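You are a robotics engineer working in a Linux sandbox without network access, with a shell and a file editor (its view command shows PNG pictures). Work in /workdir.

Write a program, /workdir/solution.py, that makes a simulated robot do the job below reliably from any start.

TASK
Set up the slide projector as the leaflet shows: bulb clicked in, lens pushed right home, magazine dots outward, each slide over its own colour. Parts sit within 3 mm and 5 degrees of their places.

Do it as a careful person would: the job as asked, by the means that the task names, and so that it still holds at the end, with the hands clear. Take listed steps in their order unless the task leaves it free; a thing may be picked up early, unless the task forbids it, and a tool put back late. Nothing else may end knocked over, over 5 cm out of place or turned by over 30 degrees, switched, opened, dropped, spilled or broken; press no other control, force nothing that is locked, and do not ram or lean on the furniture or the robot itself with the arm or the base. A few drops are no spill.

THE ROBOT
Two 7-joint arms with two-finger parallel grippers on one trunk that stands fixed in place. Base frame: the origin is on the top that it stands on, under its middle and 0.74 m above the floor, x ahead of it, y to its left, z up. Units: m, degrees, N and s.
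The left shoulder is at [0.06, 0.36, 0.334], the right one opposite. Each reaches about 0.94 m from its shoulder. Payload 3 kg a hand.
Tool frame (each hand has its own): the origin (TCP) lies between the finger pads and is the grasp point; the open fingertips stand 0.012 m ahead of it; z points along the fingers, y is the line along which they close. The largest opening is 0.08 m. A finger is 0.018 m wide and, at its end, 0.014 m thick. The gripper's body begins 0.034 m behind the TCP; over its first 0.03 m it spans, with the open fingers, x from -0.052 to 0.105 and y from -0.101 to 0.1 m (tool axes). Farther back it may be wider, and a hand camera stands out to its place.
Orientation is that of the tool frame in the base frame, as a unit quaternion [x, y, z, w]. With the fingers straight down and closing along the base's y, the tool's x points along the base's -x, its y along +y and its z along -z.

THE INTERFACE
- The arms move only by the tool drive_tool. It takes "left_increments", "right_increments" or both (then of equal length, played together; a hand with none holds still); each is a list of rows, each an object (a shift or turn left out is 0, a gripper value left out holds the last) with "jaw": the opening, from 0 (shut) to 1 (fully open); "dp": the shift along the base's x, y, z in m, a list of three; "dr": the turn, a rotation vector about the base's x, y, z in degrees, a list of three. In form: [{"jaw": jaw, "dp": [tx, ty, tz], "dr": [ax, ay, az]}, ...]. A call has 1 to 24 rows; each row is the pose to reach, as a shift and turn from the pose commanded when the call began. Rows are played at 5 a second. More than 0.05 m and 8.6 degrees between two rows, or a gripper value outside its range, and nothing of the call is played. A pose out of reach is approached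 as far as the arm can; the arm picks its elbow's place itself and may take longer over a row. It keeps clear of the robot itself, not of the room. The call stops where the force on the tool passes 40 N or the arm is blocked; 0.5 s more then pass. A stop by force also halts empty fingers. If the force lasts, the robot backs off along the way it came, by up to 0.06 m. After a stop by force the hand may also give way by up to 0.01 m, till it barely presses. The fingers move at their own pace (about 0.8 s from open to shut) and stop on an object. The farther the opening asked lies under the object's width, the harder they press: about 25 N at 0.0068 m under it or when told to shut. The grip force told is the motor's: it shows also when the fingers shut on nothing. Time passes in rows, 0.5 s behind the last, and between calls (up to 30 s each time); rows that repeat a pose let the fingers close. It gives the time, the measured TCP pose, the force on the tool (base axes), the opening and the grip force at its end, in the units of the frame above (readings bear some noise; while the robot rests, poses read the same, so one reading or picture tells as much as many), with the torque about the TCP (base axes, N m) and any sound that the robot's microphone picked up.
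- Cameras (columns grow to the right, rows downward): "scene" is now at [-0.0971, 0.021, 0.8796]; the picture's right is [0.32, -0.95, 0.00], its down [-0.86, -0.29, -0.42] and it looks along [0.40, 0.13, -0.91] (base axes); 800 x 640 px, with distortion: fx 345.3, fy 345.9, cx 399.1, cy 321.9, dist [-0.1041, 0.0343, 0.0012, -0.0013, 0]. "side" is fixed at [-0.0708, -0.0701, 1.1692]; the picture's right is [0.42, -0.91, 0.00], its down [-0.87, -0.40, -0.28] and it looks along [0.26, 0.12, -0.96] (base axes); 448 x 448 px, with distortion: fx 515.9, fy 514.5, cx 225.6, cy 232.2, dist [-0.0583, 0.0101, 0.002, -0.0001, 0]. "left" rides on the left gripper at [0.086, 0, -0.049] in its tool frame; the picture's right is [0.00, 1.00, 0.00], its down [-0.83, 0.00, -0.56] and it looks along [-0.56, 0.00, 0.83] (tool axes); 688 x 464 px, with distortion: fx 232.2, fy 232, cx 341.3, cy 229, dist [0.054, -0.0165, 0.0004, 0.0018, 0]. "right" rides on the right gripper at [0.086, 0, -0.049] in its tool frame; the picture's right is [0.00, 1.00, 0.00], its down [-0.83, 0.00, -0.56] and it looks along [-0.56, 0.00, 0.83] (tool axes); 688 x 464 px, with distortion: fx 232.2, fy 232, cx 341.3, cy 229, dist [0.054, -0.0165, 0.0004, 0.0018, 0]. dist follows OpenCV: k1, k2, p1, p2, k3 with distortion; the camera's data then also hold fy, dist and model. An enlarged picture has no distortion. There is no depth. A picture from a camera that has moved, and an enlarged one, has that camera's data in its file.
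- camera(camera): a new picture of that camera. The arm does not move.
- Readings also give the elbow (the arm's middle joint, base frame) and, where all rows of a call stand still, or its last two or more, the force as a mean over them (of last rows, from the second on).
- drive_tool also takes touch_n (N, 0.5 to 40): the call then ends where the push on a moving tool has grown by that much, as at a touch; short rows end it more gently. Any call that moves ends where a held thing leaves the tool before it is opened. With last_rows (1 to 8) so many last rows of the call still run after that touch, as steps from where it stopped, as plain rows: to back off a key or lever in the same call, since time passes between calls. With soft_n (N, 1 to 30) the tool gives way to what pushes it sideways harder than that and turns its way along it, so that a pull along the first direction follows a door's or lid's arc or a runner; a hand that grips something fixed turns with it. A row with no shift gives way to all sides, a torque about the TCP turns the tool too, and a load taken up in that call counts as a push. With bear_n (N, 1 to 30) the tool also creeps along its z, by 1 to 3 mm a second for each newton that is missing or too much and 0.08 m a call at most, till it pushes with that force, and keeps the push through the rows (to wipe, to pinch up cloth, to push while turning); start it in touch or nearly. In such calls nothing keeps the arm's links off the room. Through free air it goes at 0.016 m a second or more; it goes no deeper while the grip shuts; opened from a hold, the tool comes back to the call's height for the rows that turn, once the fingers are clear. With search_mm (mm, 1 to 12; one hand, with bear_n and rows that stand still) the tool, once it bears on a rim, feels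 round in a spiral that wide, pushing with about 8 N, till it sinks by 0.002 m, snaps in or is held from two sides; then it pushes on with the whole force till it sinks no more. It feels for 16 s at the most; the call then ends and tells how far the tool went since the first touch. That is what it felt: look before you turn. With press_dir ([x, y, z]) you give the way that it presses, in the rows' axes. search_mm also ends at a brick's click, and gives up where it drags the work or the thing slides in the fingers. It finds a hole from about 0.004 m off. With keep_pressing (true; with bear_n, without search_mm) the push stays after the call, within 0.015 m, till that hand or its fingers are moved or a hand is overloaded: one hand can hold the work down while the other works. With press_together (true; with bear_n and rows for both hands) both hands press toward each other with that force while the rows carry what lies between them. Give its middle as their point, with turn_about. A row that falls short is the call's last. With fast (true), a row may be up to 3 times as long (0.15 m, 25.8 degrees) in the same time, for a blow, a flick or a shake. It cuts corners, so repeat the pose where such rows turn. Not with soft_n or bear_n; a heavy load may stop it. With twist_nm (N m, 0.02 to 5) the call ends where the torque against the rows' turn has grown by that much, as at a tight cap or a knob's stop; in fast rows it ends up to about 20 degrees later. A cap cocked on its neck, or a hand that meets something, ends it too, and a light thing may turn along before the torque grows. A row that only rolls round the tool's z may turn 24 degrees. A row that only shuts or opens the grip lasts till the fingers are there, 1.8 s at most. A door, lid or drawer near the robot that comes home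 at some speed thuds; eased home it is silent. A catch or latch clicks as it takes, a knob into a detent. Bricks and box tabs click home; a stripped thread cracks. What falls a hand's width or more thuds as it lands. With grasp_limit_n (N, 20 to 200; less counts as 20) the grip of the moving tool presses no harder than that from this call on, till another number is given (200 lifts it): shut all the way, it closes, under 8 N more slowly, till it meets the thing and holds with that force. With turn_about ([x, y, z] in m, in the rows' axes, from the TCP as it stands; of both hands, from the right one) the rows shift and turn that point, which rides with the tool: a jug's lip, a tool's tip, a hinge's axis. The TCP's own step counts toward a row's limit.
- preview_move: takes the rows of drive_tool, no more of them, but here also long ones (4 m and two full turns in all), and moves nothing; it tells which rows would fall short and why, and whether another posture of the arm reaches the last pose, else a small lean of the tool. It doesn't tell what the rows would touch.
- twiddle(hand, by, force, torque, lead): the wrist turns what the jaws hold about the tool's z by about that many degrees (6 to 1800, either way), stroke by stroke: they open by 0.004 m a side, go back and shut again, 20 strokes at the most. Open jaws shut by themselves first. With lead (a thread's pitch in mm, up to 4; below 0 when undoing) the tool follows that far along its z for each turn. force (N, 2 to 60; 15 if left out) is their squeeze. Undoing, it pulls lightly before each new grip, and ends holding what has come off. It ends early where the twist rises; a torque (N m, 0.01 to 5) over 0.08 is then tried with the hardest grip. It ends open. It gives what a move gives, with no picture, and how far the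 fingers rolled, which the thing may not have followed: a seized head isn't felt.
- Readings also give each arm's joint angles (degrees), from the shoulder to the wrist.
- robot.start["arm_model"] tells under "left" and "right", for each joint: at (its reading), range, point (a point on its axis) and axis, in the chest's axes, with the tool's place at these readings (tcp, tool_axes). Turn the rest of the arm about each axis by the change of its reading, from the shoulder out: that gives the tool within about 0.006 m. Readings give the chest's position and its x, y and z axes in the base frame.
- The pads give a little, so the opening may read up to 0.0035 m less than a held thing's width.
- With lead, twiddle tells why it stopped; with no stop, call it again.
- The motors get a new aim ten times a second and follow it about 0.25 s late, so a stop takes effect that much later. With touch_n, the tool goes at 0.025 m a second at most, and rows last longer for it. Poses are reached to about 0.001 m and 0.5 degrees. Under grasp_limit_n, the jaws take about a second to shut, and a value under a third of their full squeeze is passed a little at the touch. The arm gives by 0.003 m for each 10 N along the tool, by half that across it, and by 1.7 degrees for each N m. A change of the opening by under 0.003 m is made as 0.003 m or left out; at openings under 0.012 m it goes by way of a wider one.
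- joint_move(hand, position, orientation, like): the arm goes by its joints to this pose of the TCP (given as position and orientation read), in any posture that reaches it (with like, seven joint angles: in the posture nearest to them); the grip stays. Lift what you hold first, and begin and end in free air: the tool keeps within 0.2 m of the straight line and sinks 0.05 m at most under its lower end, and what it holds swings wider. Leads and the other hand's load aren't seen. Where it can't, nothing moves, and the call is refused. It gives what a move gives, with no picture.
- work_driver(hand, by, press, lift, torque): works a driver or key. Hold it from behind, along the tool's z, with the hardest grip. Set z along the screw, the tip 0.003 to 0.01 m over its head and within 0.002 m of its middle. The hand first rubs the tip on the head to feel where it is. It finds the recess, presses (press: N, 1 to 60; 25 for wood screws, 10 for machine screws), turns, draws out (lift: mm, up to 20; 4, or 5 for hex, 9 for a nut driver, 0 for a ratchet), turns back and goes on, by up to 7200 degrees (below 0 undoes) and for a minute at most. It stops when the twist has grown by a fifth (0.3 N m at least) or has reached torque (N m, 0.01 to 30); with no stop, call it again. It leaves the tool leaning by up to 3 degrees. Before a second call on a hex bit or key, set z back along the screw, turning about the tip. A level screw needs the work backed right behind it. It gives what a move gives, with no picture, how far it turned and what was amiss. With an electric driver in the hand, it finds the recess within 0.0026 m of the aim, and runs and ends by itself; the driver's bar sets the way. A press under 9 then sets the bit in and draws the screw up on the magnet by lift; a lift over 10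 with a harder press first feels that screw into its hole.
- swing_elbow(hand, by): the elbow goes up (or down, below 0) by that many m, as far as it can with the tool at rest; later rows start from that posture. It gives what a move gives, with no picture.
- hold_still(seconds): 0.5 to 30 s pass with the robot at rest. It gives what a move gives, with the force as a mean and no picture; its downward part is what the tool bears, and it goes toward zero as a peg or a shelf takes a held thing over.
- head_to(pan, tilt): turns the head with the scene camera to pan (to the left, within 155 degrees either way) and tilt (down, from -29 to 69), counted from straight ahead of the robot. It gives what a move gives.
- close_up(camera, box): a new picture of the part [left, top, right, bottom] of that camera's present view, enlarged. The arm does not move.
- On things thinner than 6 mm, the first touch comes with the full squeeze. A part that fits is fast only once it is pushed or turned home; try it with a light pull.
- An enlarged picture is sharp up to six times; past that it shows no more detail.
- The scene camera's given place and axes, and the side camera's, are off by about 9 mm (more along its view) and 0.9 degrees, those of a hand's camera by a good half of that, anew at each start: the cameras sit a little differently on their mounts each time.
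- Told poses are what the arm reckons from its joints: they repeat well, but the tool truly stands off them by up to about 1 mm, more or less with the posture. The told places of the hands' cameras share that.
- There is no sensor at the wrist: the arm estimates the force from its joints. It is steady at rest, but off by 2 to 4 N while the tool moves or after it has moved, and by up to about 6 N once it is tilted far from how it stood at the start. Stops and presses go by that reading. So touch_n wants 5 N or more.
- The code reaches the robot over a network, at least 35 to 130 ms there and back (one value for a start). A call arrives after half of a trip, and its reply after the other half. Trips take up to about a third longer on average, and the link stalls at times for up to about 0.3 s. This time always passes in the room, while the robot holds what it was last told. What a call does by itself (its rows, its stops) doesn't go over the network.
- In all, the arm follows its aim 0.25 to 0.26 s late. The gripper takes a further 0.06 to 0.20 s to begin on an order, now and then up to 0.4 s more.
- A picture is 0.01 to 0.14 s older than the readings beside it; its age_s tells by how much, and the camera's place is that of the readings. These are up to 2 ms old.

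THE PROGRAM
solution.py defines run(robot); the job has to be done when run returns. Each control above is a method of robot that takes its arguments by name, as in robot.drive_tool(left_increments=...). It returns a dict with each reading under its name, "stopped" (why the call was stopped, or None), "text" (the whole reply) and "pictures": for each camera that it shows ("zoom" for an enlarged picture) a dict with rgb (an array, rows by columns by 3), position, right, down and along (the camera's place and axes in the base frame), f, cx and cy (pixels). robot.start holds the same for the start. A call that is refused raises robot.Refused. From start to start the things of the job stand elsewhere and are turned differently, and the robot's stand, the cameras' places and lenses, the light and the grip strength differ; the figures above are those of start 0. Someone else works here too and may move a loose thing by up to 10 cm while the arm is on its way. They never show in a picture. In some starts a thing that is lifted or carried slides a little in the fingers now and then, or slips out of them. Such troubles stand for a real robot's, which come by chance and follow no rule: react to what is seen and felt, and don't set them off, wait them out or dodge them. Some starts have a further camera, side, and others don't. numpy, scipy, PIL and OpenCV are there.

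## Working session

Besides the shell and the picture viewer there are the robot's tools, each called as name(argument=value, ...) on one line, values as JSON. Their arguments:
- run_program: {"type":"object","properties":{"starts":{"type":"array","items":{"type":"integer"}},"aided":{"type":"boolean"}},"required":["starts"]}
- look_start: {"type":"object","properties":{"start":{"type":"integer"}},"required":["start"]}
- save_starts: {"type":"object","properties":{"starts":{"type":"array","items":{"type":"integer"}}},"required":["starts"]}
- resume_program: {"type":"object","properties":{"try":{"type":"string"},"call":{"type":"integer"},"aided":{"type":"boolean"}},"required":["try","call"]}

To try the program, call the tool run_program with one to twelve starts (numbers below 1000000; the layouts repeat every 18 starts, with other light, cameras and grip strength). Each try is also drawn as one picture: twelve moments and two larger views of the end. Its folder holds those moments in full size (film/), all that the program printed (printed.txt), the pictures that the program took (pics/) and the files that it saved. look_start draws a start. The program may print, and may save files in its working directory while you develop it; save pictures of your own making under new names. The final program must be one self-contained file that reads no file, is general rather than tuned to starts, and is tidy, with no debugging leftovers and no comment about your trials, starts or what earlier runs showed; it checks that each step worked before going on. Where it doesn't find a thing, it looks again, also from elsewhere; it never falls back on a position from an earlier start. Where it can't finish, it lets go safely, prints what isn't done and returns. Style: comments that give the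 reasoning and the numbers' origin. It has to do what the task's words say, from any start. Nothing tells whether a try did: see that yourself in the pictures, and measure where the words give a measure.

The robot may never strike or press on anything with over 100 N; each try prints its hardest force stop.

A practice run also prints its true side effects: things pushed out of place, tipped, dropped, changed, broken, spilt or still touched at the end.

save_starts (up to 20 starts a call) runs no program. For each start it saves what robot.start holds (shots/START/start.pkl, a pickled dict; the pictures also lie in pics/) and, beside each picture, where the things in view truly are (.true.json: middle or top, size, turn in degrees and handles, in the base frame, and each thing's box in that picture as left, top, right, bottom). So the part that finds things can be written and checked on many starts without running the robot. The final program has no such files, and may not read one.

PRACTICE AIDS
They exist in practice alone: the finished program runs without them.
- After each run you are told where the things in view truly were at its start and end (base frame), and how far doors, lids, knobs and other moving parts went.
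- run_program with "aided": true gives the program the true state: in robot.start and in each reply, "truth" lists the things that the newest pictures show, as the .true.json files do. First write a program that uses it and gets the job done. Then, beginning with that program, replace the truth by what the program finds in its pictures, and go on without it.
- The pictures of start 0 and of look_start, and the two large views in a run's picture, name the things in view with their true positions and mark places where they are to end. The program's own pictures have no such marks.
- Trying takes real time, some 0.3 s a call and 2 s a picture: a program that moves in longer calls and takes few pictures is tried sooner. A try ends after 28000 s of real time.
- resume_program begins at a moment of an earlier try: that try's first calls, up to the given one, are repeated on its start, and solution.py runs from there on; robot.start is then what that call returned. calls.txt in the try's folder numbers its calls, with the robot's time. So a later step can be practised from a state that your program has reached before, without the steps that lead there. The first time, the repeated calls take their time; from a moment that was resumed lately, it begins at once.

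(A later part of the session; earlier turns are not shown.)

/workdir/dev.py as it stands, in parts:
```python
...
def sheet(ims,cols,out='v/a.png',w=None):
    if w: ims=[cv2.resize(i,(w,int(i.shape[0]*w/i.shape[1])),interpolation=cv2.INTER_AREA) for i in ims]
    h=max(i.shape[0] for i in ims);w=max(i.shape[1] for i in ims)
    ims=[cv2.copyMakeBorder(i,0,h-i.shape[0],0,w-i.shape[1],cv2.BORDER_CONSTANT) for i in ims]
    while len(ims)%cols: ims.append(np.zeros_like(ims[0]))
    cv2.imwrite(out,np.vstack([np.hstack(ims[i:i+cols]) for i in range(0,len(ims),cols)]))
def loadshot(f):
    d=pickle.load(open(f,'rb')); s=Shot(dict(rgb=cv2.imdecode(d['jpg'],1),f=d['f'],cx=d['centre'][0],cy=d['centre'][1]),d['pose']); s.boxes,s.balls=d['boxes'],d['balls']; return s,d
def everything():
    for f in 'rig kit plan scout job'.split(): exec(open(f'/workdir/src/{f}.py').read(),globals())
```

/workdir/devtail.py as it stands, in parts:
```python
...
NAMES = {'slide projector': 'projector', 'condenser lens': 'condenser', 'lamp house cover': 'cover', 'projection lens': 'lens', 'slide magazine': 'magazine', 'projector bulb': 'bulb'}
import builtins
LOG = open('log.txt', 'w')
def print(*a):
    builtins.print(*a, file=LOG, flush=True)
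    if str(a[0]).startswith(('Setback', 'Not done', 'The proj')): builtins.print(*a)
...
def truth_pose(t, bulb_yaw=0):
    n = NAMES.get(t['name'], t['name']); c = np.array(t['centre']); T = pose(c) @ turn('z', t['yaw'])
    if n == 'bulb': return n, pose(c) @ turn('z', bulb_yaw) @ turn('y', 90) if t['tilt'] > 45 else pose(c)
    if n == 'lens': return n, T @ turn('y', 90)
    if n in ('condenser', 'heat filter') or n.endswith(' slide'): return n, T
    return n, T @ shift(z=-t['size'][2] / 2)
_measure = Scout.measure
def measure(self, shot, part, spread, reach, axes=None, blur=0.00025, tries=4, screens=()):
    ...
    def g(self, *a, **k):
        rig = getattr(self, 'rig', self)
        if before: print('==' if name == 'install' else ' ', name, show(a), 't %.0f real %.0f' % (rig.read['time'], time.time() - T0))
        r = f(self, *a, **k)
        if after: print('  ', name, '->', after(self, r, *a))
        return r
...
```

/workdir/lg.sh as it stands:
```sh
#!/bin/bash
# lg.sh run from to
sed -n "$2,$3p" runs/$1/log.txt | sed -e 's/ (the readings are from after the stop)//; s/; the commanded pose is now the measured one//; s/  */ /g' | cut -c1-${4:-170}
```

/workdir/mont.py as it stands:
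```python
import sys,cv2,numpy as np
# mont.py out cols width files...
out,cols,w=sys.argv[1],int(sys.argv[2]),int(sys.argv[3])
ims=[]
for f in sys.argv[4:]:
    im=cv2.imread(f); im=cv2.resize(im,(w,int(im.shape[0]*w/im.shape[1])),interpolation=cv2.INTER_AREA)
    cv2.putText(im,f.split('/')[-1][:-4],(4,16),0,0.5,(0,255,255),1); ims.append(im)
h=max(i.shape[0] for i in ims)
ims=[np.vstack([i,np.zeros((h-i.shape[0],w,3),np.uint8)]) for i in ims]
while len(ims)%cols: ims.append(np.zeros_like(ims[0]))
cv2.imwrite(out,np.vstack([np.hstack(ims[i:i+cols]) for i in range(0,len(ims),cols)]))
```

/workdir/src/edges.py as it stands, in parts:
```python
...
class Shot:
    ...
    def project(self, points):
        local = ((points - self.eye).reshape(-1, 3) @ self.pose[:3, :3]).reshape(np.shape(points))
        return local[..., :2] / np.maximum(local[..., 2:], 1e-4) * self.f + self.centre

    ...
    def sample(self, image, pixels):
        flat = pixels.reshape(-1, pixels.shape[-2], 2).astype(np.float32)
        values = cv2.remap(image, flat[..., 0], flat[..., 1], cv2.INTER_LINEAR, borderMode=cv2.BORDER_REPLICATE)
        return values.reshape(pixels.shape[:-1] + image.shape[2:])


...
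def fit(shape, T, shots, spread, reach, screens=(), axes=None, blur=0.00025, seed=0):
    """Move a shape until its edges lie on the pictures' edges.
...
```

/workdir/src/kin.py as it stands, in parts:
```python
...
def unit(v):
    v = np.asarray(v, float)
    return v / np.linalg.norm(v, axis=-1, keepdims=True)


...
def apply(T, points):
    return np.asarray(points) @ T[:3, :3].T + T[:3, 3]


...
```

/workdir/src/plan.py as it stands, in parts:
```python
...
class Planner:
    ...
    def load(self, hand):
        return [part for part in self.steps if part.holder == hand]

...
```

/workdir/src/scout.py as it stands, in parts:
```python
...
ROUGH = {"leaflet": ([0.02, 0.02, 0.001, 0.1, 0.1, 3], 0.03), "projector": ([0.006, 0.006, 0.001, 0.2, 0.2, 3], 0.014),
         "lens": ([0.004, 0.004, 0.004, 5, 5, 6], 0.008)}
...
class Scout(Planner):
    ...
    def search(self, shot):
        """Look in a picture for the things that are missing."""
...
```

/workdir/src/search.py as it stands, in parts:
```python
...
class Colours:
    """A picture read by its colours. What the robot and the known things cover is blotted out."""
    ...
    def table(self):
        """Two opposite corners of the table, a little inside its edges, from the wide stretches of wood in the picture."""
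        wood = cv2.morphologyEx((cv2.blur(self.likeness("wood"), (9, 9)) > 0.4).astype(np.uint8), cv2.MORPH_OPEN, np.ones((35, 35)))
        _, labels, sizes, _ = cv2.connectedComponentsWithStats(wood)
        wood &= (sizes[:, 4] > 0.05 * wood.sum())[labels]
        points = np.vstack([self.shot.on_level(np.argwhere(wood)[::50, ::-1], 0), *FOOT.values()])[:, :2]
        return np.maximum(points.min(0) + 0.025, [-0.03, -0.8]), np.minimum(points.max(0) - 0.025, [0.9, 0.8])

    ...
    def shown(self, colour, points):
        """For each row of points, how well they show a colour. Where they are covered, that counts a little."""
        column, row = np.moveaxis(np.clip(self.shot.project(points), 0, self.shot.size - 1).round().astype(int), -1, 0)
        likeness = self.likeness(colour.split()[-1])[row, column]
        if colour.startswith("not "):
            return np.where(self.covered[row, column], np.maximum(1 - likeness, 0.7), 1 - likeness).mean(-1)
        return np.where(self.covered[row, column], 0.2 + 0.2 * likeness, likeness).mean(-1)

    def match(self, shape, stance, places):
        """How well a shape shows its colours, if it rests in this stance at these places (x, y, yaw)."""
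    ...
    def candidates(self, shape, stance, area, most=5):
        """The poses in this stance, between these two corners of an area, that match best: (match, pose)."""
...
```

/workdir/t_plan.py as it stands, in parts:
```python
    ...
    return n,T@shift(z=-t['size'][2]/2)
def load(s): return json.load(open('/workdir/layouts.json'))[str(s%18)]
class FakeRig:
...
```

run_program(starts=[0,4,7,11], aided=true)

```text
start 0: the program ran to its end; ended at 73 s after 34 calls; force stops 2, the hardest at 40 N; side effects: none; picture: runs/026_start0/film.png
truly, at the start (base frame, m): slide projector middle [0.215, 0.152, 0.059], turned -6.0 degrees; condenser lens middle [0.21, 0.4, 0.03], turned -82.0 degrees; heat filter middle [0.216, 0.356, 0.03], turned -82.0 degrees; lamp house cover middle [0.343, 0.424, 0.048], turned -12.0 degrees; projection lens middle [0.347, -0.053, 0.028], turned -145.0 degrees; slide magazine middle [0.382, -0.212, 0.014], turned 105.0 degrees; red slide middle [0.189, -0.155, 0.029], turned -62.0 degrees; white slide middle [0.138, -0.06, 0.029], turned -62.0 degrees; blue slide middle [0.206, -0.187, 0.029], turned -62.0 degrees; yellow slide middle [0.155, -0.092, 0.029], turned -62.0 degrees; green slide middle [0.172, -0.124, 0.029], turned -62.0 degrees; projector bulb middle [0.315, 0.535, 0.014], turned 85.0 degrees; glass rack middle [0.213, 0.378, 0.01], turned -82.0 degrees; lamp block middle [0.21, 0.495, 0.01], turned -90.0 degrees
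truly, at the end (base frame, m): slide projector middle [0.215, 0.152, 0.059], turned -6.0 degrees; condenser lens middle [0.21, 0.4, 0.03], turned -82.0 degrees; heat filter middle [0.216, 0.356, 0.03], turned -82.0 degrees; lamp house cover middle [0.343, 0.424, 0.048], turned -12.0 degrees; projection lens middle [0.347, -0.053, 0.028], turned -145.0 degrees; slide magazine middle [0.382, -0.212, 0.014], turned 105.0 degrees; red slide middle [0.189, -0.155, 0.029], turned -62.0 degrees; white slide middle [0.138, -0.06, 0.029], turned -62.0 degrees; blue slide middle [0.206, -0.187, 0.029], turned -62.0 degrees; yellow slide middle [0.155, -0.092, 0.029], turned -62.0 degrees; green slide middle [0.172, -0.124, 0.029], turned -62.0 degrees; projector bulb middle [0.315, 0.535, 0.014], turned 85.0 degrees; lamp block middle [0.21, 0.495, 0.01], turned -90.0 degrees
area [[-0.03, -0.526], [0.693, 0.8]] leaflet rear 0.699 park [0.38 0.68 0.33]
0.2 stopped in row 9 (right hand): the force on the tool changed [ 0.75  -0.431  0.2  ]
0.45 stopped in row 10 (right hand): the force on the tool passed [ 0.75  -0.432  0.45 ]
0.7 stopped in row 10 (right hand): the force on the tool passed [ 0.75  -0.433  0.7  ]

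start 4: the program ran to its end; ended at 70 s after 35 calls; force stops 3, the hardest at 40 N; side effects: none; picture: runs/026_start4/film.png
truly, at the start (base frame, m): slide projector middle [0.2, 0.019, 0.059], turned 10.0 degrees; condenser lens middle [0.218, 0.247, 0.03], turned -104.0 degrees; heat filter middle [0.207, 0.204, 0.03], turned -104.0 degrees; lamp house cover middle [0.321, 0.271, 0.048], turned -89.0 degrees; projection lens middle [0.333, -0.193, 0.03], turned -79.0 degrees; slide magazine middle [0.459, -0.253, 0.014], turned -12.0 degrees; red slide middle [0.241, -0.255, 0.029], turned -73.0 degrees; white slide middle [0.209, -0.152, 0.029], turned -73.0 degrees; blue slide middle [0.251, -0.289, 0.029], turned -73.0 degrees; yellow slide middle [0.22, -0.186, 0.029], turned -73.0 degrees; green slide middle [0.23, -0.22, 0.029], turned -73.0 degrees; projector bulb middle [0.332, 0.445, 0.014], turned 127.0 degrees; leaflet middle [0.519, 0.062, 0.133], turned -90.0 degrees
truly, at the end (base frame, m): slide projector middle [0.2, 0.019, 0.059], turned 10.0 degrees; condenser lens middle [0.218, 0.247, 0.03], turned -104.0 degrees; heat filter middle [0.207, 0.204, 0.03], turned -104.0 degrees; lamp house cover middle [0.321, 0.271, 0.048], turned -89.0 degrees; projection lens middle [0.333, -0.193, 0.03], turned -79.0 degrees; slide magazine middle [0.459, -0.253, 0.014], turned -12.0 degrees; red slide middle [0.241, -0.255, 0.029], turned -73.0 degrees; white slide middle [0.209, -0.152, 0.029], turned -73.0 degrees; blue slide middle [0.251, -0.289, 0.029], turned -73.0 degrees; yellow slide middle [0.22, -0.186, 0.029], turned -73.0 degrees; green slide middle [0.23, -0.22, 0.029], turned -73.0 degrees; projector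 bulb middle [0.332, 0.445, 0.014], turned 127.0 degrees
area [[-0.03, -0.626], [0.692, 0.716]] leaflet rear 0.621 park [0.38 0.68 0.33]
0.2 stopped in row 9 (right hand): the force on the tool passed  [ 0.75  -0.432  0.2  ]
0.45 stopped in row 9 (right hand): the force on the tool passed  [ 0.75  -0.431  0.45 ]
0.7 stopped in row 9 (right hand): the force on the tool passed  [ 0.749 -0.432  0.7  ]

start 7: the program ran to its end; ended at 64 s after 32 calls; force stops 1, the hardest at 40 N; side effects: none; picture: runs/026_start7/film.png
truly, at the start (base frame, m): slide projector middle [0.233, 0.094, 0.059], turned -25.0 degrees; condenser lens middle [0.298, 0.364, 0.03], turned -112.0 degrees; heat filter middle [0.281, 0.323, 0.03], turned -112.0 degrees; lamp house cover middle [0.445, 0.424, 0.048], turned -27.0 degrees; projection lens middle [0.328, -0.139, 0.03], turned -113.0 degrees; slide magazine middle [0.326, -0.308, 0.014], turned -147.0 degrees; red slide middle [0.177, -0.232, 0.029], turned -77.0 degrees; white slide middle [0.152, -0.126, 0.029], turned -77.0 degrees; blue slide middle [0.185, -0.267, 0.029], turned -77.0 degrees; yellow slide middle [0.161, -0.161, 0.029], turned -77.0 degrees; green slide middle [0.169, -0.197, 0.029], turned -77.0 degrees; projector bulb middle [0.035, 0.508, 0.014], turned -17.0 degrees; leaflet middle [0.531, 0.091, 0.133], turned -96.0 degrees; glass rack middle [0.29, 0.344, 0.01], turned -112.0 degrees; lens cradle middle [0.326, -0.143, 0.008], turned -113.0 degrees
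truly, at the end (base frame, m): slide projector middle [0.233, 0.094, 0.059], turned -25.0 degrees; condenser lens middle [0.298, 0.364, 0.03], turned -112.0 degrees; heat filter middle [0.281, 0.323, 0.03], turned -112.0 degrees; lamp house cover middle [0.445, 0.424, 0.048], turned -27.0 degrees; projection lens middle [0.328, -0.139, 0.03], turned -113.0 degrees; slide magazine middle [0.326, -0.308, 0.014], turned -147.0 degrees; red slide middle [0.177, -0.232, 0.029], turned -77.0 degrees; white slide middle [0.152, -0.126, 0.029], turned -77.0 degrees; blue slide middle [0.185, -0.267, 0.029], turned -77.0 degrees; yellow slide middle [0.161, -0.161, 0.029], turned -77.0 degrees; green slide middle [0.169, -0.197, 0.029], turned -77.0 degrees; projector bulb middle [0.035, 0.508, 0.014], turned -17.0 degrees
area [[-0.03, -0.569], [0.638, 0.777]] leaflet rear 0.649 park [0.38 0.68 0.33]
0.2 stopped in row 24 (right hand): the force on the tool change [ 0.699 -0.431  0.2  ]
0.45 stopped in row 23 (right hand): the force on the tool passed [ 0.699 -0.43   0.45 ]
0.7 stopped in row 24 (right hand): the force on the tool change [ 0.7   -0.432  0.7  ]

start 11: the program ran to its end; ended at 77 s after 35 calls; force stops 1, the hardest at 40 N; side effects: none; picture: runs/026_start11/film.png
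truly, at the start (base frame, m): slide projector middle [0.317, 0.22, 0.059], turned -101.0 degrees; condenser lens middle [0.226, 0.459, 0.03], turned -74.0 degrees; heat filter middle [0.239, 0.416, 0.03], turned -74.0 degrees; lamp house cover middle [0.395, 0.544, 0.048], turned 174.0 degrees; projection lens middle [0.426, 0.017, 0.03], turned -84.0 degrees; slide magazine middle [0.585, -0.105, 0.014], turned 45.0 degrees; red slide middle [0.309, -0.129, 0.029], turned -78.0 degrees; white slide middle [0.287, -0.024, 0.029], turned -78.0 degrees; blue slide middle [0.317, -0.165, 0.029], turned -78.0 degrees; yellow slide middle [0.295, -0.059, 0.029], turned -78.0 degrees; green slide middle [0.302, -0.094, 0.029], turned -78.0 degrees; projector bulb middle [0.143, 0.565, 0.014], turned 111.0 degrees; lens cradle middle [0.426, 0.013, 0.008], turned -84.0 degrees; glass rack middle [0.232, 0.437, 0.01], turned -74.0 degrees; lamp block middle [0.209, 0.559, 0.01], turned -104.0 degrees; leaflet middle [0.576, 0.247, 0.133], turned -89.0 degrees
truly, at the end (base frame, m): slide projector middle [0.317, 0.22, 0.059], turned -101.0 degrees; condenser lens middle [0.226, 0.459, 0.03], turned -74.0 degrees; heat filter middle [0.239, 0.416, 0.03], turned -74.0 degrees; lamp house cover middle [0.395, 0.544, 0.048], turned 174.0 degrees; projection lens middle [0.426, 0.017, 0.03], turned -84.0 degrees; slide magazine middle [0.585, -0.105, 0.014], turned 45.0 degrees; red slide middle [0.309, -0.129, 0.029], turned -78.0 degrees; white slide middle [0.287, -0.024, 0.029], turned -78.0 degrees; blue slide middle [0.317, -0.165, 0.029], turned -78.0 degrees; yellow slide middle [0.295, -0.059, 0.029], turned -78.0 degrees; green slide middle [0.302, -0.094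, 0.029], turned -78.0 degrees; projector bulb middle [0.143, 0.565, 0.014], turned 111.0 degrees; lamp block middle [0.209, 0.559, 0.01], turned -104.0 degrees; glass rack middle [0.232, 0.437, 0.01], turned -74.0 degrees
area [[-0.03, -0.475], [0.743, 0.8]] leaflet rear 0.681 park [0.38 0.68 0.33]
0.2 stopped in row 20 (right hand): the force on the tool passed [ 0.8   -0.431  0.2  ]
0.45 stopped in row 20 (right hand): the force on the tool change [ 0.8   -0.432  0.45 ]
0.7 stopped in row 20 (right hand): the force on the tool change [ 0.8   -0.433  0.7  ]
```

```bash
cd /workdir && cat > t32.py <<'E'
from dev import *
import dev; everything(); from dev import *
exec(open('devtail.py').read().split('_measure = ')[0].replace("LOG = open('log.txt', 'w')","LOG=sys.stdout").replace('def print','def _print'))
ims=[]
for f,n in (('024_start10/o000','condenser'),('024_start2/o000','lens'),('024_start11/o000','lens'),('024_start4/o055','projector'),('024_start6/o030','lens'),('024_start6/o049','magazine')):
    s,d=loadshot(f'runs/{f}.pkl')
    tr=dict(truth_pose(t) for t in d['truth'] if 'yaw' in t)
    if n not in tr:
        tr=dict(truth_pose(t) for t in json.load(open('layouts.json'))[str(int(f.split('start')[1].split('/')[0])%18)].values())
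    p=s.project(tr[n][:3,3]).astype(int); r=200 if n=='projector' else 110
    print(f,n,tr[n][:3,3],p)
    im=cv2.copyMakeBorder(s.rgb[...,::-1],300,300,300,300,0)[p[1]+300-r:p[1]+300+r,p[0]+300-r:p[0]+300+r]
    ims.append(cv2.resize(im,(440,440),interpolation=cv2.INTER_CUBIC))
sheet(ims,3)
E
OMP_NUM_THREADS=1 python3 t32.py
```

```text
024_start10/o000 condenser [0.197 0.397 0.03 ] [401 584]
024_start2/o000 lens [0.458 0.084 0.023] [729 345]
024_start11/o000 lens [0.426 0.017 0.03 ] [790 384]
024_start4/o055 projector [0.2   0.019 0.   ] [790 562]
024_start6/o030 lens [ 0.316 -0.411  0.022] [1197  476]
024_start6/o049 magazine [ 0.448 -0.475  0.008] [1226  376]
```

View /workdir/v/a.png

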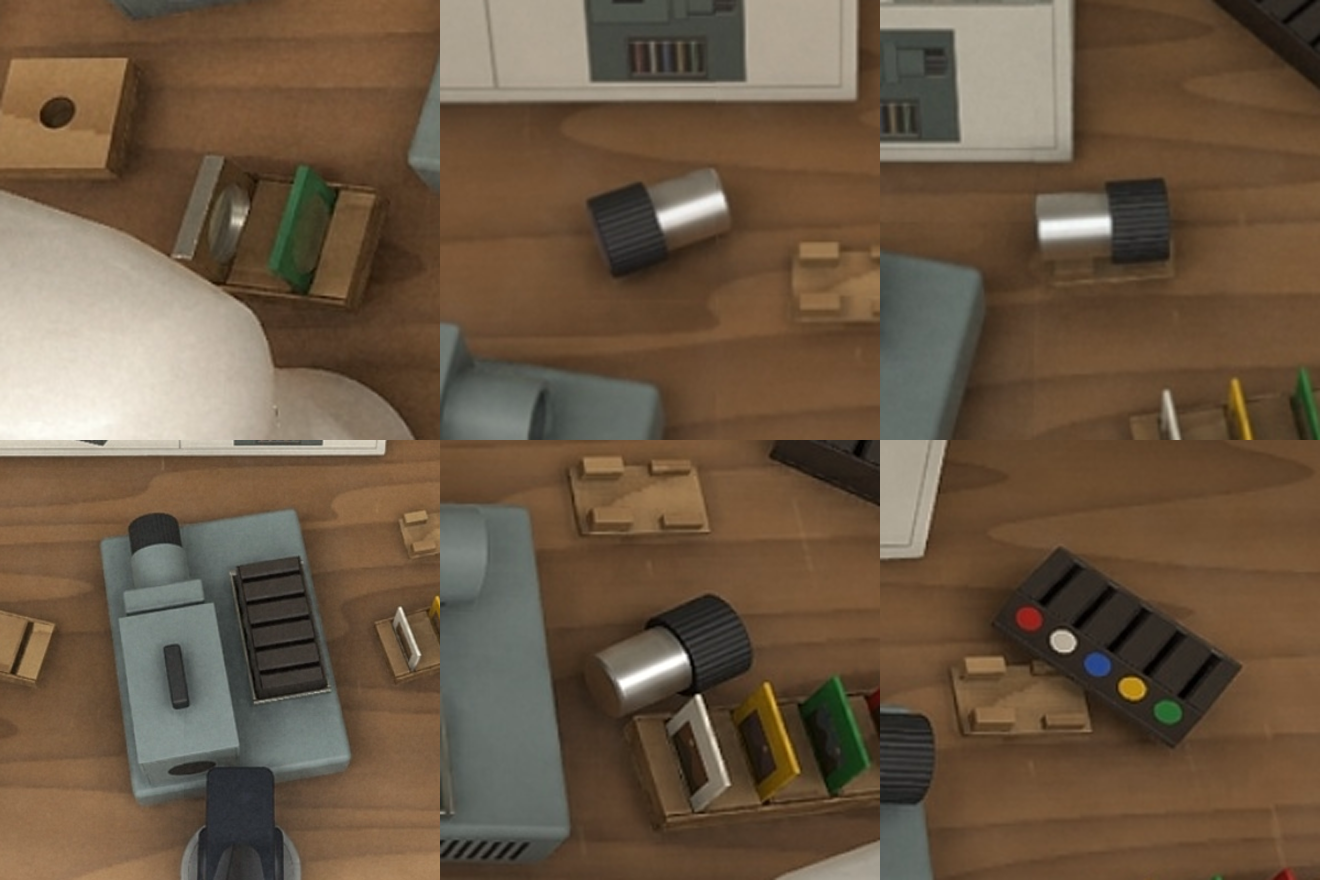

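```bash
cd /workdir && cat > dv.py <<'E'
from dev import *
import dev; everything(); from dev import *
exec(open('devtail.py').read().split('_measure = ')[0].replace("LOG = open('log.txt', 'w')","LOG=sys.stdout").replace('def print','def _print'))
LAY=json.load(open('layouts.json'))
def truths(d,start):
    tr=dict(truth_pose(t,t.get('azimuth',0)) for t in LAY[str(start%18)].values())
    tr.update(dict(truth_pose(t) for t in d.get('truth') or [] if 'yaw' in t and NAMES.get(t['name'],t['name'])!='bulb')); return tr
E
cat > t33.py <<'E'
from dv import *
for f,n in (('024_start10/o000','condenser'),('024_start2/o000','lens'),('024_start11/o000','lens'),('024_start4/o055','projector'),('024_start6/o030','lens')):
    s,d=loadshot(f'runs/{f}.pkl'); tr=truths(d,int(f.split('start')[1].split('/')[0]))
    S=Scout(None); p=S.kit[n]; c=Colours(s)
    print(f,n,'at truth:',{k:round(float(c.shown(k,apply(tr[n],v))),2) for k,v in p.shape.spots.items()})
    for m,T in c.candidates(p.shape,p.stances[0],c.table()):
        sp,re_=ROUGH.get(n, ([0.004, 0.004, 0.001, 0.5, 0.5, 6], 0.006))
        r=fit(p.shape,T,[s],sp,re_,(),None,0.0006)
        print('   %.2f'%m,((T[:3,3]-tr[n][:3,3])*1000).round(),'found %.2f share %.2f'%r[1:],((r[0][:3,3]-tr[n][:3,3])*1000).round())
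    S=Scout(None); S.search(s); print('  missing',[k for k,p in S.kit.items() if p.T is None], [(k,round(1000*np.linalg.norm(p.T[:3,3]-tr[k][:3,3]))) for k,p in S.kit.items() if p.T is not None and k in tr and np.linalg.norm(p.T[:3,3]-tr[k][:3,3])>0.007])
E
OMP_NUM_THREADS=1 python3 t33.py
```

```text
024_start10/o000 condenser at truth: {'grey': 0.74, 'not grey': 0.65}
   0.85 [ 201. -150.   -0.] found 0.31 share 1.00 [ 196. -153.   -0.]
   0.82 [ 192. -197.   -0.] found 0.27 share 1.00 [ 188. -196.   -0.]
   0.77 [ 168. -342.    0.] found 0.33 share 1.00 [ 164. -342.   -0.]
   0.78 [ 115. -110.    0.] found 0.20 share 1.00 [ 109. -114.   -0.]
   0.80 [  90. -106.    0.] found 0.15 share 1.00 [  87. -111.   -0.]
  missing ['condenser'] [('bulb', 8)]
024_start2/o000 lens at truth: {'black': 0.64, 'steel': 0.61, 'not black': 0.96, 'not steel': 0.95}
   0.46 [11.  0. -0.] found 0.60 share 1.00 [ 4.  1. -3.]
   0.51 [-114.  217.    0.] found 0.20 share 1.00 [-118.  213.   -4.]
   0.41 [-89. 436.  -0.] found 0.18 share 1.00 [-91. 434.  -2.]
   0.40 [  5. 457.   0.] found 0.15 share 1.00 [  7. 455.   1.]
   0.35 [-94. 146.   0.] found 0.14 share 1.00 [-95. 150.   1.]
  missing ['heat filter', 'condenser', 'bulb', 'lamp block'] [('leaflet', 7)]
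024_start11/o000 lens at truth: {'black': 0.69, 'steel': 0.69, 'not black': 0.97, 'not steel': 0.96}
   0.48 [ 7. -6. -7.] found 0.70 share 1.00 [ 4. -1. -8.]
   0.51 [-34. 280.  -7.] found 0.23 share 1.00 [-35. 278.  -8.]
   0.39 [-19. 297.  -7.] found 0.22 share 1.00 [-21. 299.  -8.]
   0.38 [ 18. 513.  -7.] found 0.17 share 1.00 [ 23. 509.  -7.]
   0.45 [-36. 306.  -7.] found 0.28 share 1.00 [-37. 306.  -8.]
  missing ['condenser', 'bulb', 'lamp block'] [('lens', 9)]
024_start4/o055 projector at truth: {'enamel': 0.94, 'not enamel': 0.99}
   0.94 [-0. -1.  0.] found 0.32 share 1.00 [-1.  1.  0.]
   0.77 [ 14. -82.   0.] found 0.13 share 1.00 [ 12. -74.   0.]
   0.71 [-15.  81.   0.] found 0.12 share 1.00 [-11.  83.  -0.]
   0.56 [-173.   -5.    0.] found 0.10 share 0.48 [-172.   -9.    0.]
   0.53 [350. -72.   0.] found 0.15 share 1.00 [352. -65.   0.]
  missing ['projector', 'lens', 'heat filter', 'condenser', 'bulb'] [('cover', 55), ('magazine', 54), ('lamp block', 154)]
024_start6/o030 lens at truth: {'black': 0.7, 'steel': 0.79, 'not black': 0.97, 'not steel': 0.74}
   0.61 [ 8. -9.  1.] found 0.21 share 1.00 [  8. -12.   2.]
   0.34 [-18. -20.   1.] found 0.26 share 1.00 [-21. -20.  -0.]
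   0.31 [213. 117.   1.] found 0.27 share 1.00 [214. 119.   1.]
   0.31 [119. 191.   1.] found 0.13 share 1.00 [121. 191.   2.]
   0.28 [120. 221.   1.] found 0.14 share 1.00 [121. 224.   1.]
  missing ['cover', 'heat filter', 'bulb'] [('lens', 7), ('condenser', 101)]
```

```bash
cd /workdir; ./lg.sh 024_start2 1 22 190; ./lg.sh 024_start11 1 12 190; python3 mont.py v/a.png 2 800 runs/024_start2/o000.jpg runs/024_start11/o000.jpg runs/024_start4/o055.jpg runs/024_start6/o030.jpg
```

```text
 calibrate -> left True [ 83.8 0.1 -49.8]
 calibrate -> right True [ 83.1 1.5 -45.6]
 survey t 10 real 6
 overview -> True
 look_out lens t 11 real 38
 f001_condenser recognise found 0.49 share 1.00 moved [-0.3 5.3 -0.3] [-0.1 -0. -0.7] vs truth [-0.8 -1.2 -0.3]
 f002_lamp_block recognise found 0.82 share 0.78 moved [ 0.2 -4.4 0.3] [-0. 0. -0.1] vs truth [-0.9 0.3 -0.2]
 look_out lens t 27 real 47
 look_out lens t 34 real 52
 look_out lens t 39 real 55
 look_out lens t 47 real 60
 look_out lens t 51 real 63
 look_out lens t 55 real 66
 look_out lens t 60 real 69
 f003_heat_filter recognise found 0.43 share 1.00 moved [-4. -1.8 0.2] [-0.4 -0.1 -0.3] vs truth [-16.7 -0.9 0.2]
 f004_heat_filter recognise found 0.57 share 1.00 moved [-4.6 -1.2 0.3] [-0.4 -0.1 1.5] vs truth [-0.3 0.7 0.3]
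 f005_bulb recognise found 0.61 share 1.00 moved [ 3.1 -0.3 -0.1] [ 0. -0. -2.9] vs truth [-1.4 0.8 -0.1]
 look_out lens t 64 real 72
 f006_lens recognise found 0.22 share 1.00 moved [ 0.5 3.6 -2.2] [-0.2 -0.1 -3. ] vs truth [ 2.3 -9.4 -2.2]
 f007_lens recognise found 0.17 share 1.00 moved [ 2.2 1. -0.4] [ 0.1 0. -3.5] vs truth [ 4.4 -14.1 1.1]
 f008_lens recognise found 0.63 share 1.00 moved [-7.4 5.7 -2. ] [-1.6 -0.7 -1.7] vs truth [-0.4 -3.5 -4.8]
 survey -> leaflet [654 188 0] d7; projector [271 220 0] d1; cover [407 549 0] d3; magazine [ 509 -189 0] d3; lens [458 80 18] d6; red slide [168 -85 29] d1; blue slide [ 160 -120 29] d2; ye
 calibrate -> left True [ 88.1 3.5 -43.2]
 calibrate -> right True [ 85.9 -1.7 -49.9]
 survey t 11 real 8
 overview -> True
 look_out lens t 12 real 41
 f001_bulb recognise found 0.65 share 1.00 moved [ 2. 0.8 -0.2] [-0. 0.1 2. ] vs truth [-1. -1.1 -0.2]
 f002_lamp_block recognise found 0.90 share 1.00 moved [-2.5 -2.5 0.4] [-0.1 0. -1.1] vs truth [-0.4 -1.4 -0.1]
 look_out lens t 27 real 47
 look_out lens t 32 real 50
 look_out lens t 36 real 53
 look_out lens t 45 real 56
 look_out lens t 50 real 59
```

View /workdir/v/a.png

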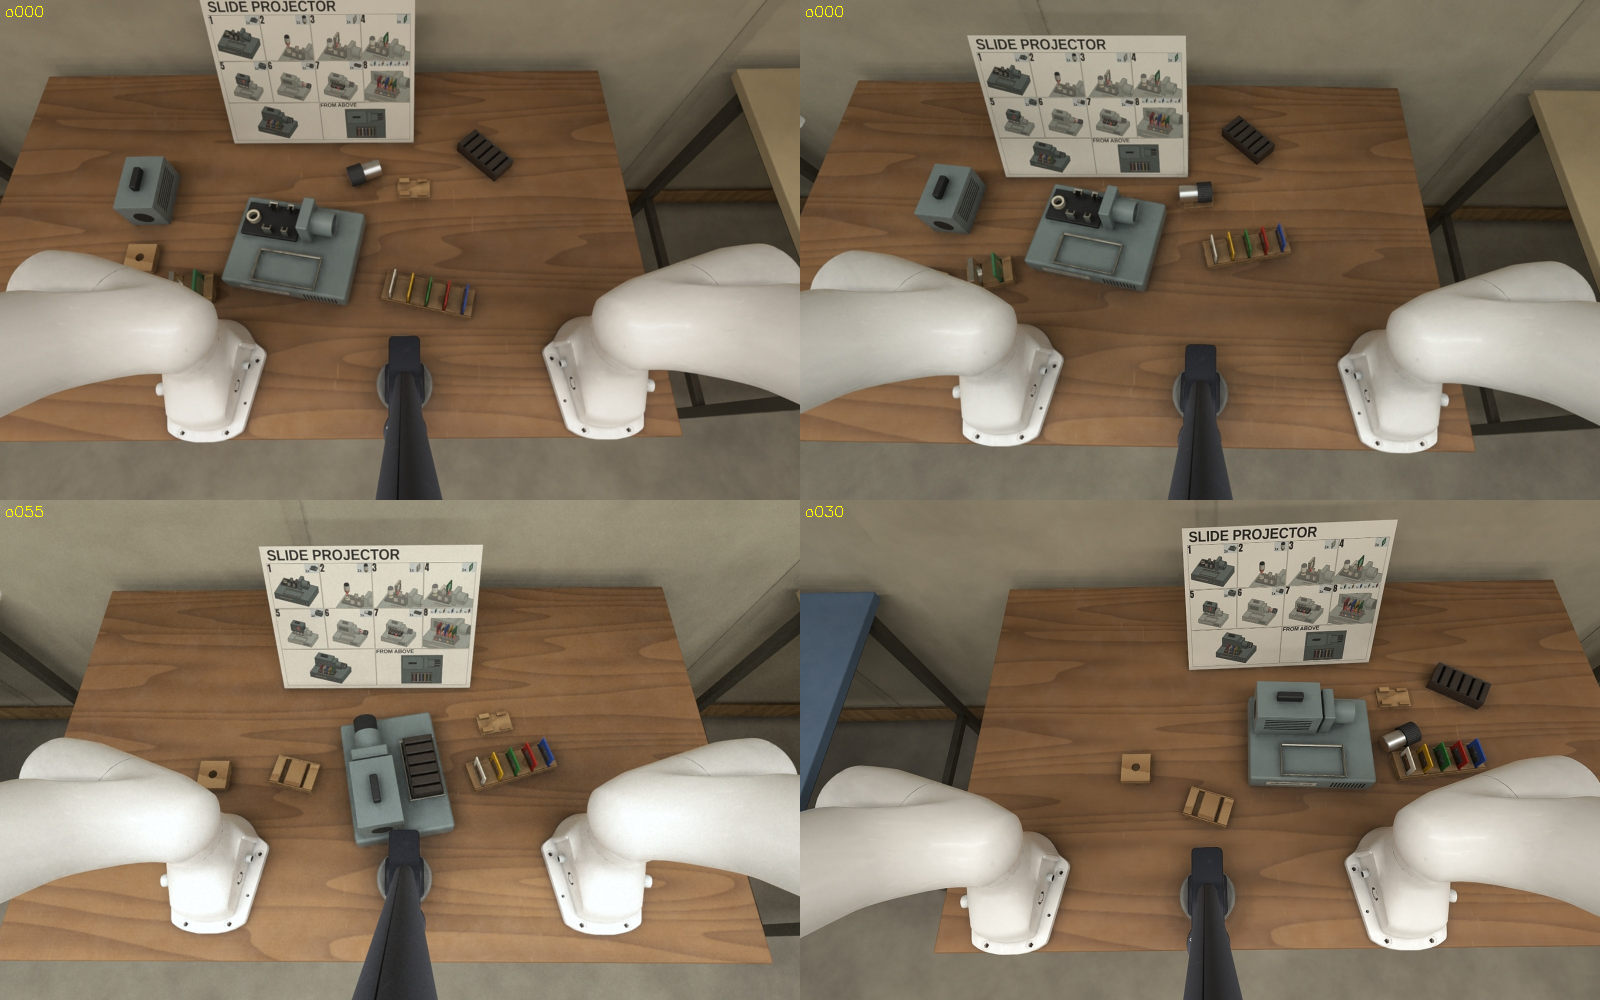

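```bash
cd /workdir && ./lg.sh 024_start2 24 44 170; python3 mont.py v/a.png 2 688 runs/024_start10/f014_projector.jpg runs/024_start10/f010_projector.jpg runs/024_start10/f013_bulb.jpg $(ls runs/024_start2/f0*_bulb.jpg | sed -n 4p)
cat > stats.py <<'E'
import re,glob,sys,numpy as np,collections
D=collections.defaultdict(lambda:[[],[]])
for f in sum((glob.glob(f'runs/{p}*/log.txt') for p in sys.argv[1:]),[]):
    for l in open(f):
        m=re.match(r'\s+f\d+_(\S+) (\S+) found (\S+) share (\S+) moved.*vs truth \[(.*)\]',l)
        if m:
            n=re.sub(r'.*_slide','slide',m[1]); e=np.linalg.norm([float(x) for x in m[5].split()])
            if float(m[4])>0.15: D[n,m[2]][int(e>(5 if m[2]=='recognise' or n=='leaflet' else 3))].append(float(m[3]))
for k in sorted(D):
    t,f=D[k]; print('%-12s %-11s'%k,'true n%d'%len(t),np.round(np.percentile(t,[0,10,50]),2) if t else '','| false n%d'%len(f),np.sort(f)[-3:] if f else '')
E
python3 stats.py 023 024
```

```text
 inspect projector t 67 real 74
 f009_projector refine found 0.41 share 1.00 moved [ 0.3 -0.4 0.2] [ 0.1 -0. -0. ] vs truth [0.3 0.5 0.6]
 f010_projector recognise found 0.64 share 1.00 moved [-3.5 -1.5 0.5] [ 0.1 -0. 0.3] vs truth [0.2 0.5 0.5]
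 plan_pick -> bulb 9.68 left grip w28 c3.7 visit 4.3 [-28. 16. -40. 157. 15. 64. -9.]
 > unlike [ 10. -0. -10. -0. 0. 0. 0.]
 f011_bulb refine found 0.59 share 1.00 moved [ 1.7 -0.7 0.2] [-0.1 0. 0.3] vs truth [0.3 0.1 0.1]
 f012_condenser refine found 0.76 share 0.63 moved [1.5 1.4 0.4] [-0. -0.1 -0.1] vs truth [0.7 0.2 0.1]
 has_room -> left True
 grasp -> width 27.1
 f013_bulb check_hold found 0.16 share 0.84 moved [-1.4 0. 1. ] [ 0. -3.1 -0.1] vs truth [-0.9 -1.5 5.5]
 f014_bulb check_hold found 0.32 share 0.84 moved [-6.3 -0.4 4.3] [ 0.5 -20.8 0.1] vs truth [ 0.4 1.3 -4.3]
Setback: the bulb has slipped.
 recover t 92 real 94
 set_down bulb t 92 real 94
 > joint_move 100.2 the left wrist leant on something, up to 39 N
 > joint_move 100.2 hardest press of base, trunk or arm so far: 36 N
 > joint_move 100.2 stopped (left hand): the force on the tool passed its limit at 40 N
Setback: the left arm didn't get there: stopped (left hand): the force on the tool passed its limit at 40 N.
 recover t 100 real 103
 > hold_still 101.0 the left wrist leant on something, up to 47 N
 > hold_still 101.0 hardest press of base, trunk or arm so far: 47 N
bulb         check_hold  true n24 [0.5  0.6  0.75] | false n2 [0.16 0.32]
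bulb         check_seat  true n5 [0.55 0.57 0.72] | false n0 
bulb         recognise   true n4 [0.61 0.62 0.65] | false n0 
bulb         refine      true n13 [0.56 0.58 0.71] | false n0 
condenser    check_hold  true n12 [0.74 0.76 0.8 ] | false n0 
condenser    check_seat  true n4 [0.79 0.8  0.85] | false n0 
condenser    hand_over   true n2 [0.79 0.79 0.8 ] | false n0 
condenser    recognise   true n1 [0.49 0.49 0.49] | false n96 [0.39 0.4  0.43]
condenser    refine      true n5 [0.76 0.79 0.84] | false n0 
cover        check_hold  true n12 [0.71 0.73 0.76] | false n0 
cover        check_seat  true n4 [0.76 0.78 0.83] | false n0 
cover        refine      true n7 [0.81 0.82 0.83] | false n0 
heat_filter  check_hold  true n9 [0.82 0.84 0.86] | false n0 
heat_filter  check_seat  true n4 [0.81 0.83 0.88] | false n0 
heat_filter  recognise   true n1 [0.57 0.57 0.57] | false n1 [0.43]
heat_filter  refine      true n7 [0.85 0.86 0.87] | false n0 
lamp_block   recognise   true n5 [0.76 0.78 0.83] | false n0 
lamp_block   refine      true n1 [0.74 0.74 0.74] | false n0 
leaflet      recognise   true n2 [0.86 0.86 0.86] | false n0 
leaflet      refine      true n1 [0.73 0.73 0.73] | false n0 
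lens         check_hold  true n14 [0.55 0.62 0.75] | false n0 
lens         check_seat  true n4 [0.59 0.6  0.65] | false n0 
lens         recognise   true n4 [0.54 0.58 0.69] | false n5 [0.2  0.22 0.63]
lens         refine      true n11 [0.65 0.7  0.72] | false n1 [0.47]
magazine     check_hold  true n9 [0.77 0.77 0.86] | false n1 [0.78]
magazine     check_home  true n30 [0.62 0.63 0.72] | false n0 
magazine     check_seat  true n3 [0.72 0.75 0.85] | false n0 
magazine     recognise   true n1 [0.83 0.83 0.83] | false n66 [0.47 0.47 0.47]
magazine     refine      true n14 [0.71 0.75 0.8 ] | false n11 [0.36 0.36 0.36]
projector    check_home  true n43 [0.39 0.51 0.59] | false n0 
projector    recognise   true n3 [0.64 0.65 0.67] | false n25 [0.25 0.32 0.4 ]
projector    refine      true n8 [0.41 0.42 0.53] | false n0 
slide        check_hold  true n2 [0.88 0.89 0.92] | false n0 
slide        check_seat  true n15 [0.81 0.81 0.9 ] | false n0 
slide        hand_over   true n2 [0.85 0.85 0.86] | false n0 
slide        refine      true n25 [0.78 0.84 0.91] | false n0 
```

View /workdir/v/a.png

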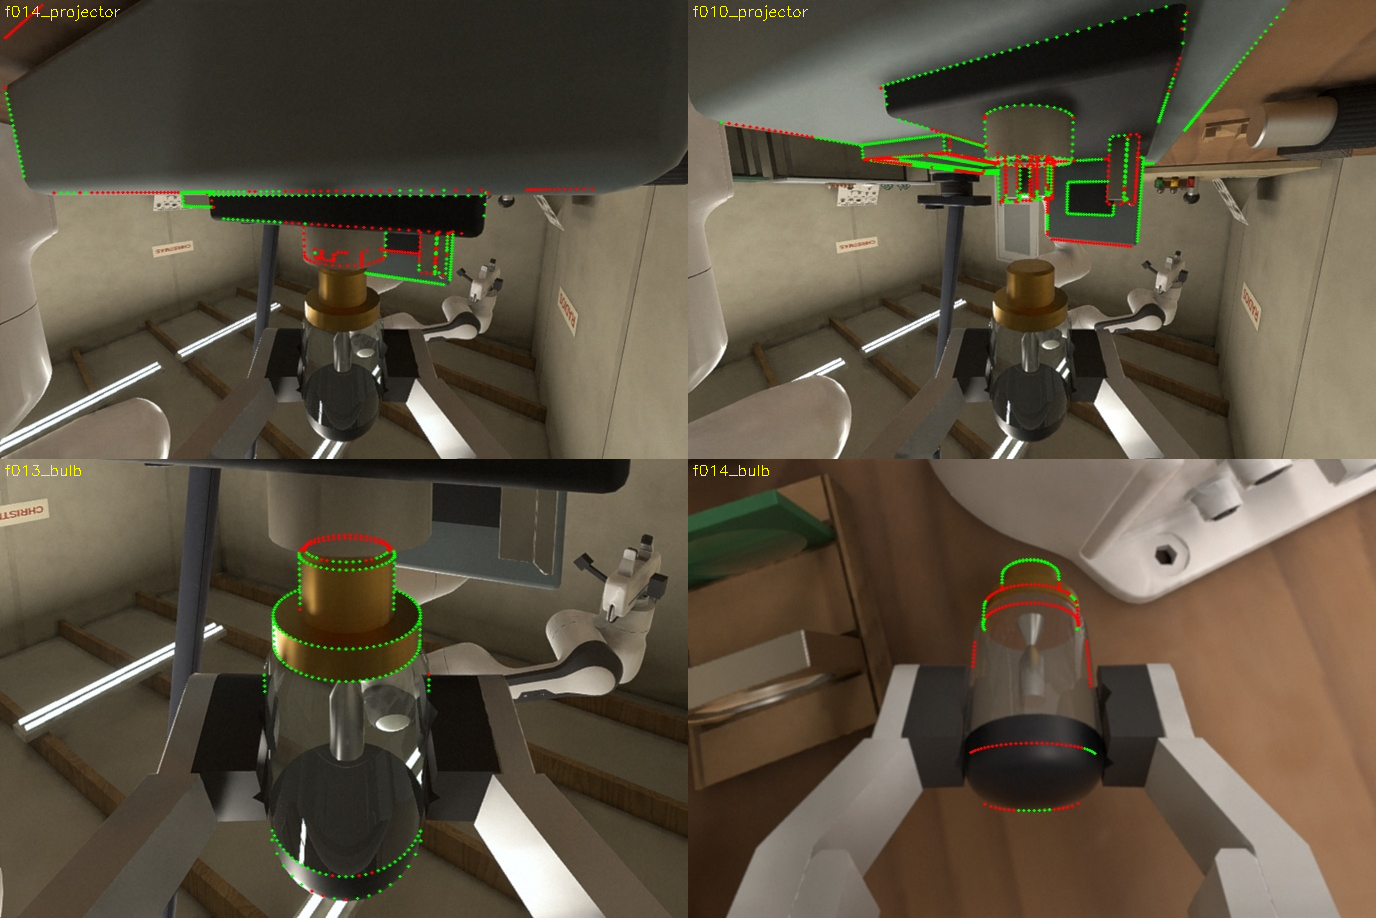

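```bash
cd /workdir && grep -h "hand_over found" runs/02[34]*/log.txt -H | cut -c1-90; cat > t34.py <<'E'
from dv import *
import re
ims=[]
fs=[f for f in sorted(glob.glob('runs/02[34]*/f*_slide.pkl')+glob.glob('runs/02[34]*/f*_heat_filter.pkl')+glob.glob('runs/02[34]*/f*_condenser.pkl'))]
L=[]
for f in fs:
    d=pickle.load(open(f,'rb'))
    if d['found']>0.7 and d['who']!='recognise':
        v=unit(d['pose'][:3,3]-d['T'][:3,3]); L.append((abs(v@d['T'][:3,0])*d['share'],f,d['part']))
seen={}
for c,f,n in sorted(L,reverse=True):
    if seen.get(n,0)>=2 or c<0.3: continue
    seen[n]=seen.get(n,0)+1
    s,d=loadshot(f); g=np.linspace(-0.03,0.03,300)
    P=np.stack(np.broadcast_arrays(0.0,g[None,:],-g[:,None]),-1)
    im=s.sample(s.rgb,s.project(apply(d['T'],P)))[...,::-1].copy(); cv2.putText(im,'%s %.2f'%(n,c),(4,14),0,0.5,(0,255,255),1); ims.append(np.clip(im*1.3,0,255).astype(np.uint8))
sheet(ims,5)
E
OMP_NUM_THREADS=1 python3 t34.py
```

```text
runs/024_start4/log.txt:    f016_condenser hand_over found 0.79 share 0.87 moved [-0.2  0.
runs/024_start4/log.txt:    f017_condenser hand_over found 0.80 share 0.89 moved [ 0.  -1.
runs/024_start4/log.txt:    f109_white_slide hand_over found 0.87 share 0.74 moved [ 0.6 -
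runs/024_start4/log.txt:    f110_white_slide hand_over found 0.85 share 0.86 moved [-0.2  
```

View /workdir/v/a.png

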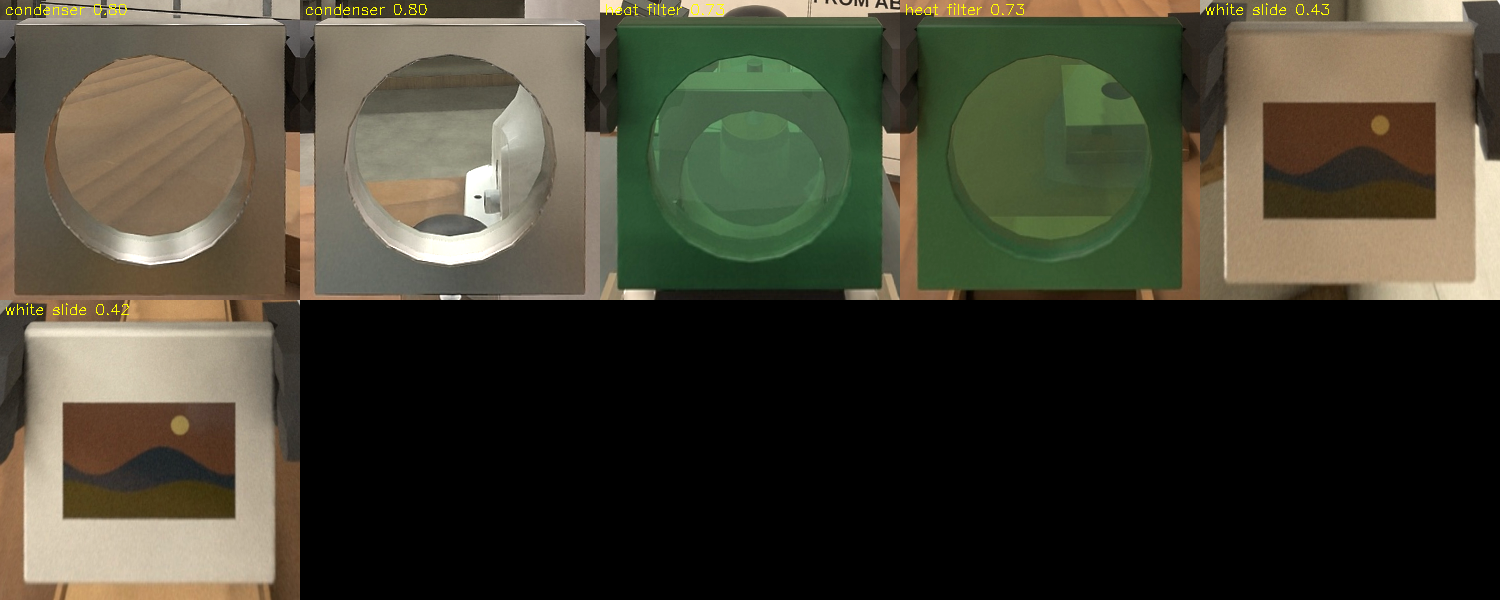

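```bash
cd /workdir && cp -r src src_v1 && grep -h -i "heard\|snap" runs/024_start{8,9}/log.txt | sort | uniq -c | sort -rn | cut -c1-200 | head -8; ./lg.sh 024_start8 14 24 200; cat sv.py | head -30; cat ed.py
```

```text
      1       > drive_tool 76.0 heard: snap
      1       > drive_tool 109.8 heard: snap
 f004_bulb refine found 0.56 share 1.00 moved [2.1 1.2 0.6] [-0.1 0.1 -0.8] vs truth [-0.1 -0.5 0.3]
 f005_lamp_block refine found 0.74 share 0.61 moved [ 1.4 0.3 -0.3] [-0. -0. 0.1] vs truth [-0.2 -0.8 -0.6]
 has_room -> left True
 grasp -> width 27.1
 f006_bulb check_hold found 0.83 share 0.83 moved [ 0. 0. -0.6] [ 0. 0.6 -0. ] vs truth [-0.5 0.2 0.7]
 put_in bulb visit 7.5 [ 95. -28. -60. 166. -24. 72. -161.] t 55 real 68
 f007_bulb check_hold found 0.75 share 0.83 moved [ 0.3 0. -0.8] [-0. 0.2 -0. ] vs truth [ 0.9 -0.9 0.4]
 f008_projector check_home found 0.57 share 0.41 moved [ 1.1 -2.4 -0.4] [-0.1 -0. 0.2] vs truth [ 0.1 -0.1 -0.3]
 f009_bulb check_hold found 0.77 share 0.82 moved [ 0.3 0. -0.8] [-0. 0.1 0. ] vs truth [ 0.7 -0.1 0.6]
 f010_projector check_home found 0.58 share 0.46 moved [-0.3 -0. 0.2] [-0. -0. -0.1] vs truth [-0.2 -0.2 -0.1]
 > drive_tool 74.0 stopped in row 6 (left hand): TOUCH
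from dev import *
for f in ('rig','kit'): exec(open(f'/workdir/src/{f}.py').read())
from t_plan import truth_pose, NAMES, load
def tobox(p):
    R=p[:3,:3].T; half=-(p[:3,3]+p[3:,3])/2; c=R@((p[3:,3]-p[:3,3])/2)
    return pose(c,R),half
def survey(s):
    d=pickle.load(open(glob.glob(f'/workdir/runs/01[89]_start{s}/survey.pkl')[0],'rb'))
    shots=[]
    for v in d['views']:
        sh=Shot(dict(rgb=cv2.imdecode(v['png'],1),f=v['f'],cx=v['centre'][0],cy=v['centre'][1]),v['pose']); sh.boxes=[tobox(p) for p in v['screens']]; sh.balls=v['balls']; sh.camera=v['camera']
        shots.append(sh)
    th=load(s); th.update(d['truth'])
    return shots,th
if __name__=='__main__':
    shots,th=survey(int(sys.argv[1]))
    cv2.imwrite('v/a.png',shots[0].rgb[...,::-1])
    sheet([s.rgb[...,::-1] for s in shots[1:]],2,'v/b.png',800)
def sub(f,*pairs):
    f='/workdir/src/'+f+'.py' if '.' not in f else f
    s=open(f).read()
    for a,b in pairs:
        assert s.count(a)>=1,(f,a)
        s=s.replace(a,b)
    open(f,'w').write(s)
def span(f,a,b,new):
    f='/workdir/src/'+f+'.py' if '.' not in f else f
    s=open(f).read(); i=s.index(a); j=s.index(b,i) if b else len(s)
    open(f,'w').write(s[:i]+new+s[j:])
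```

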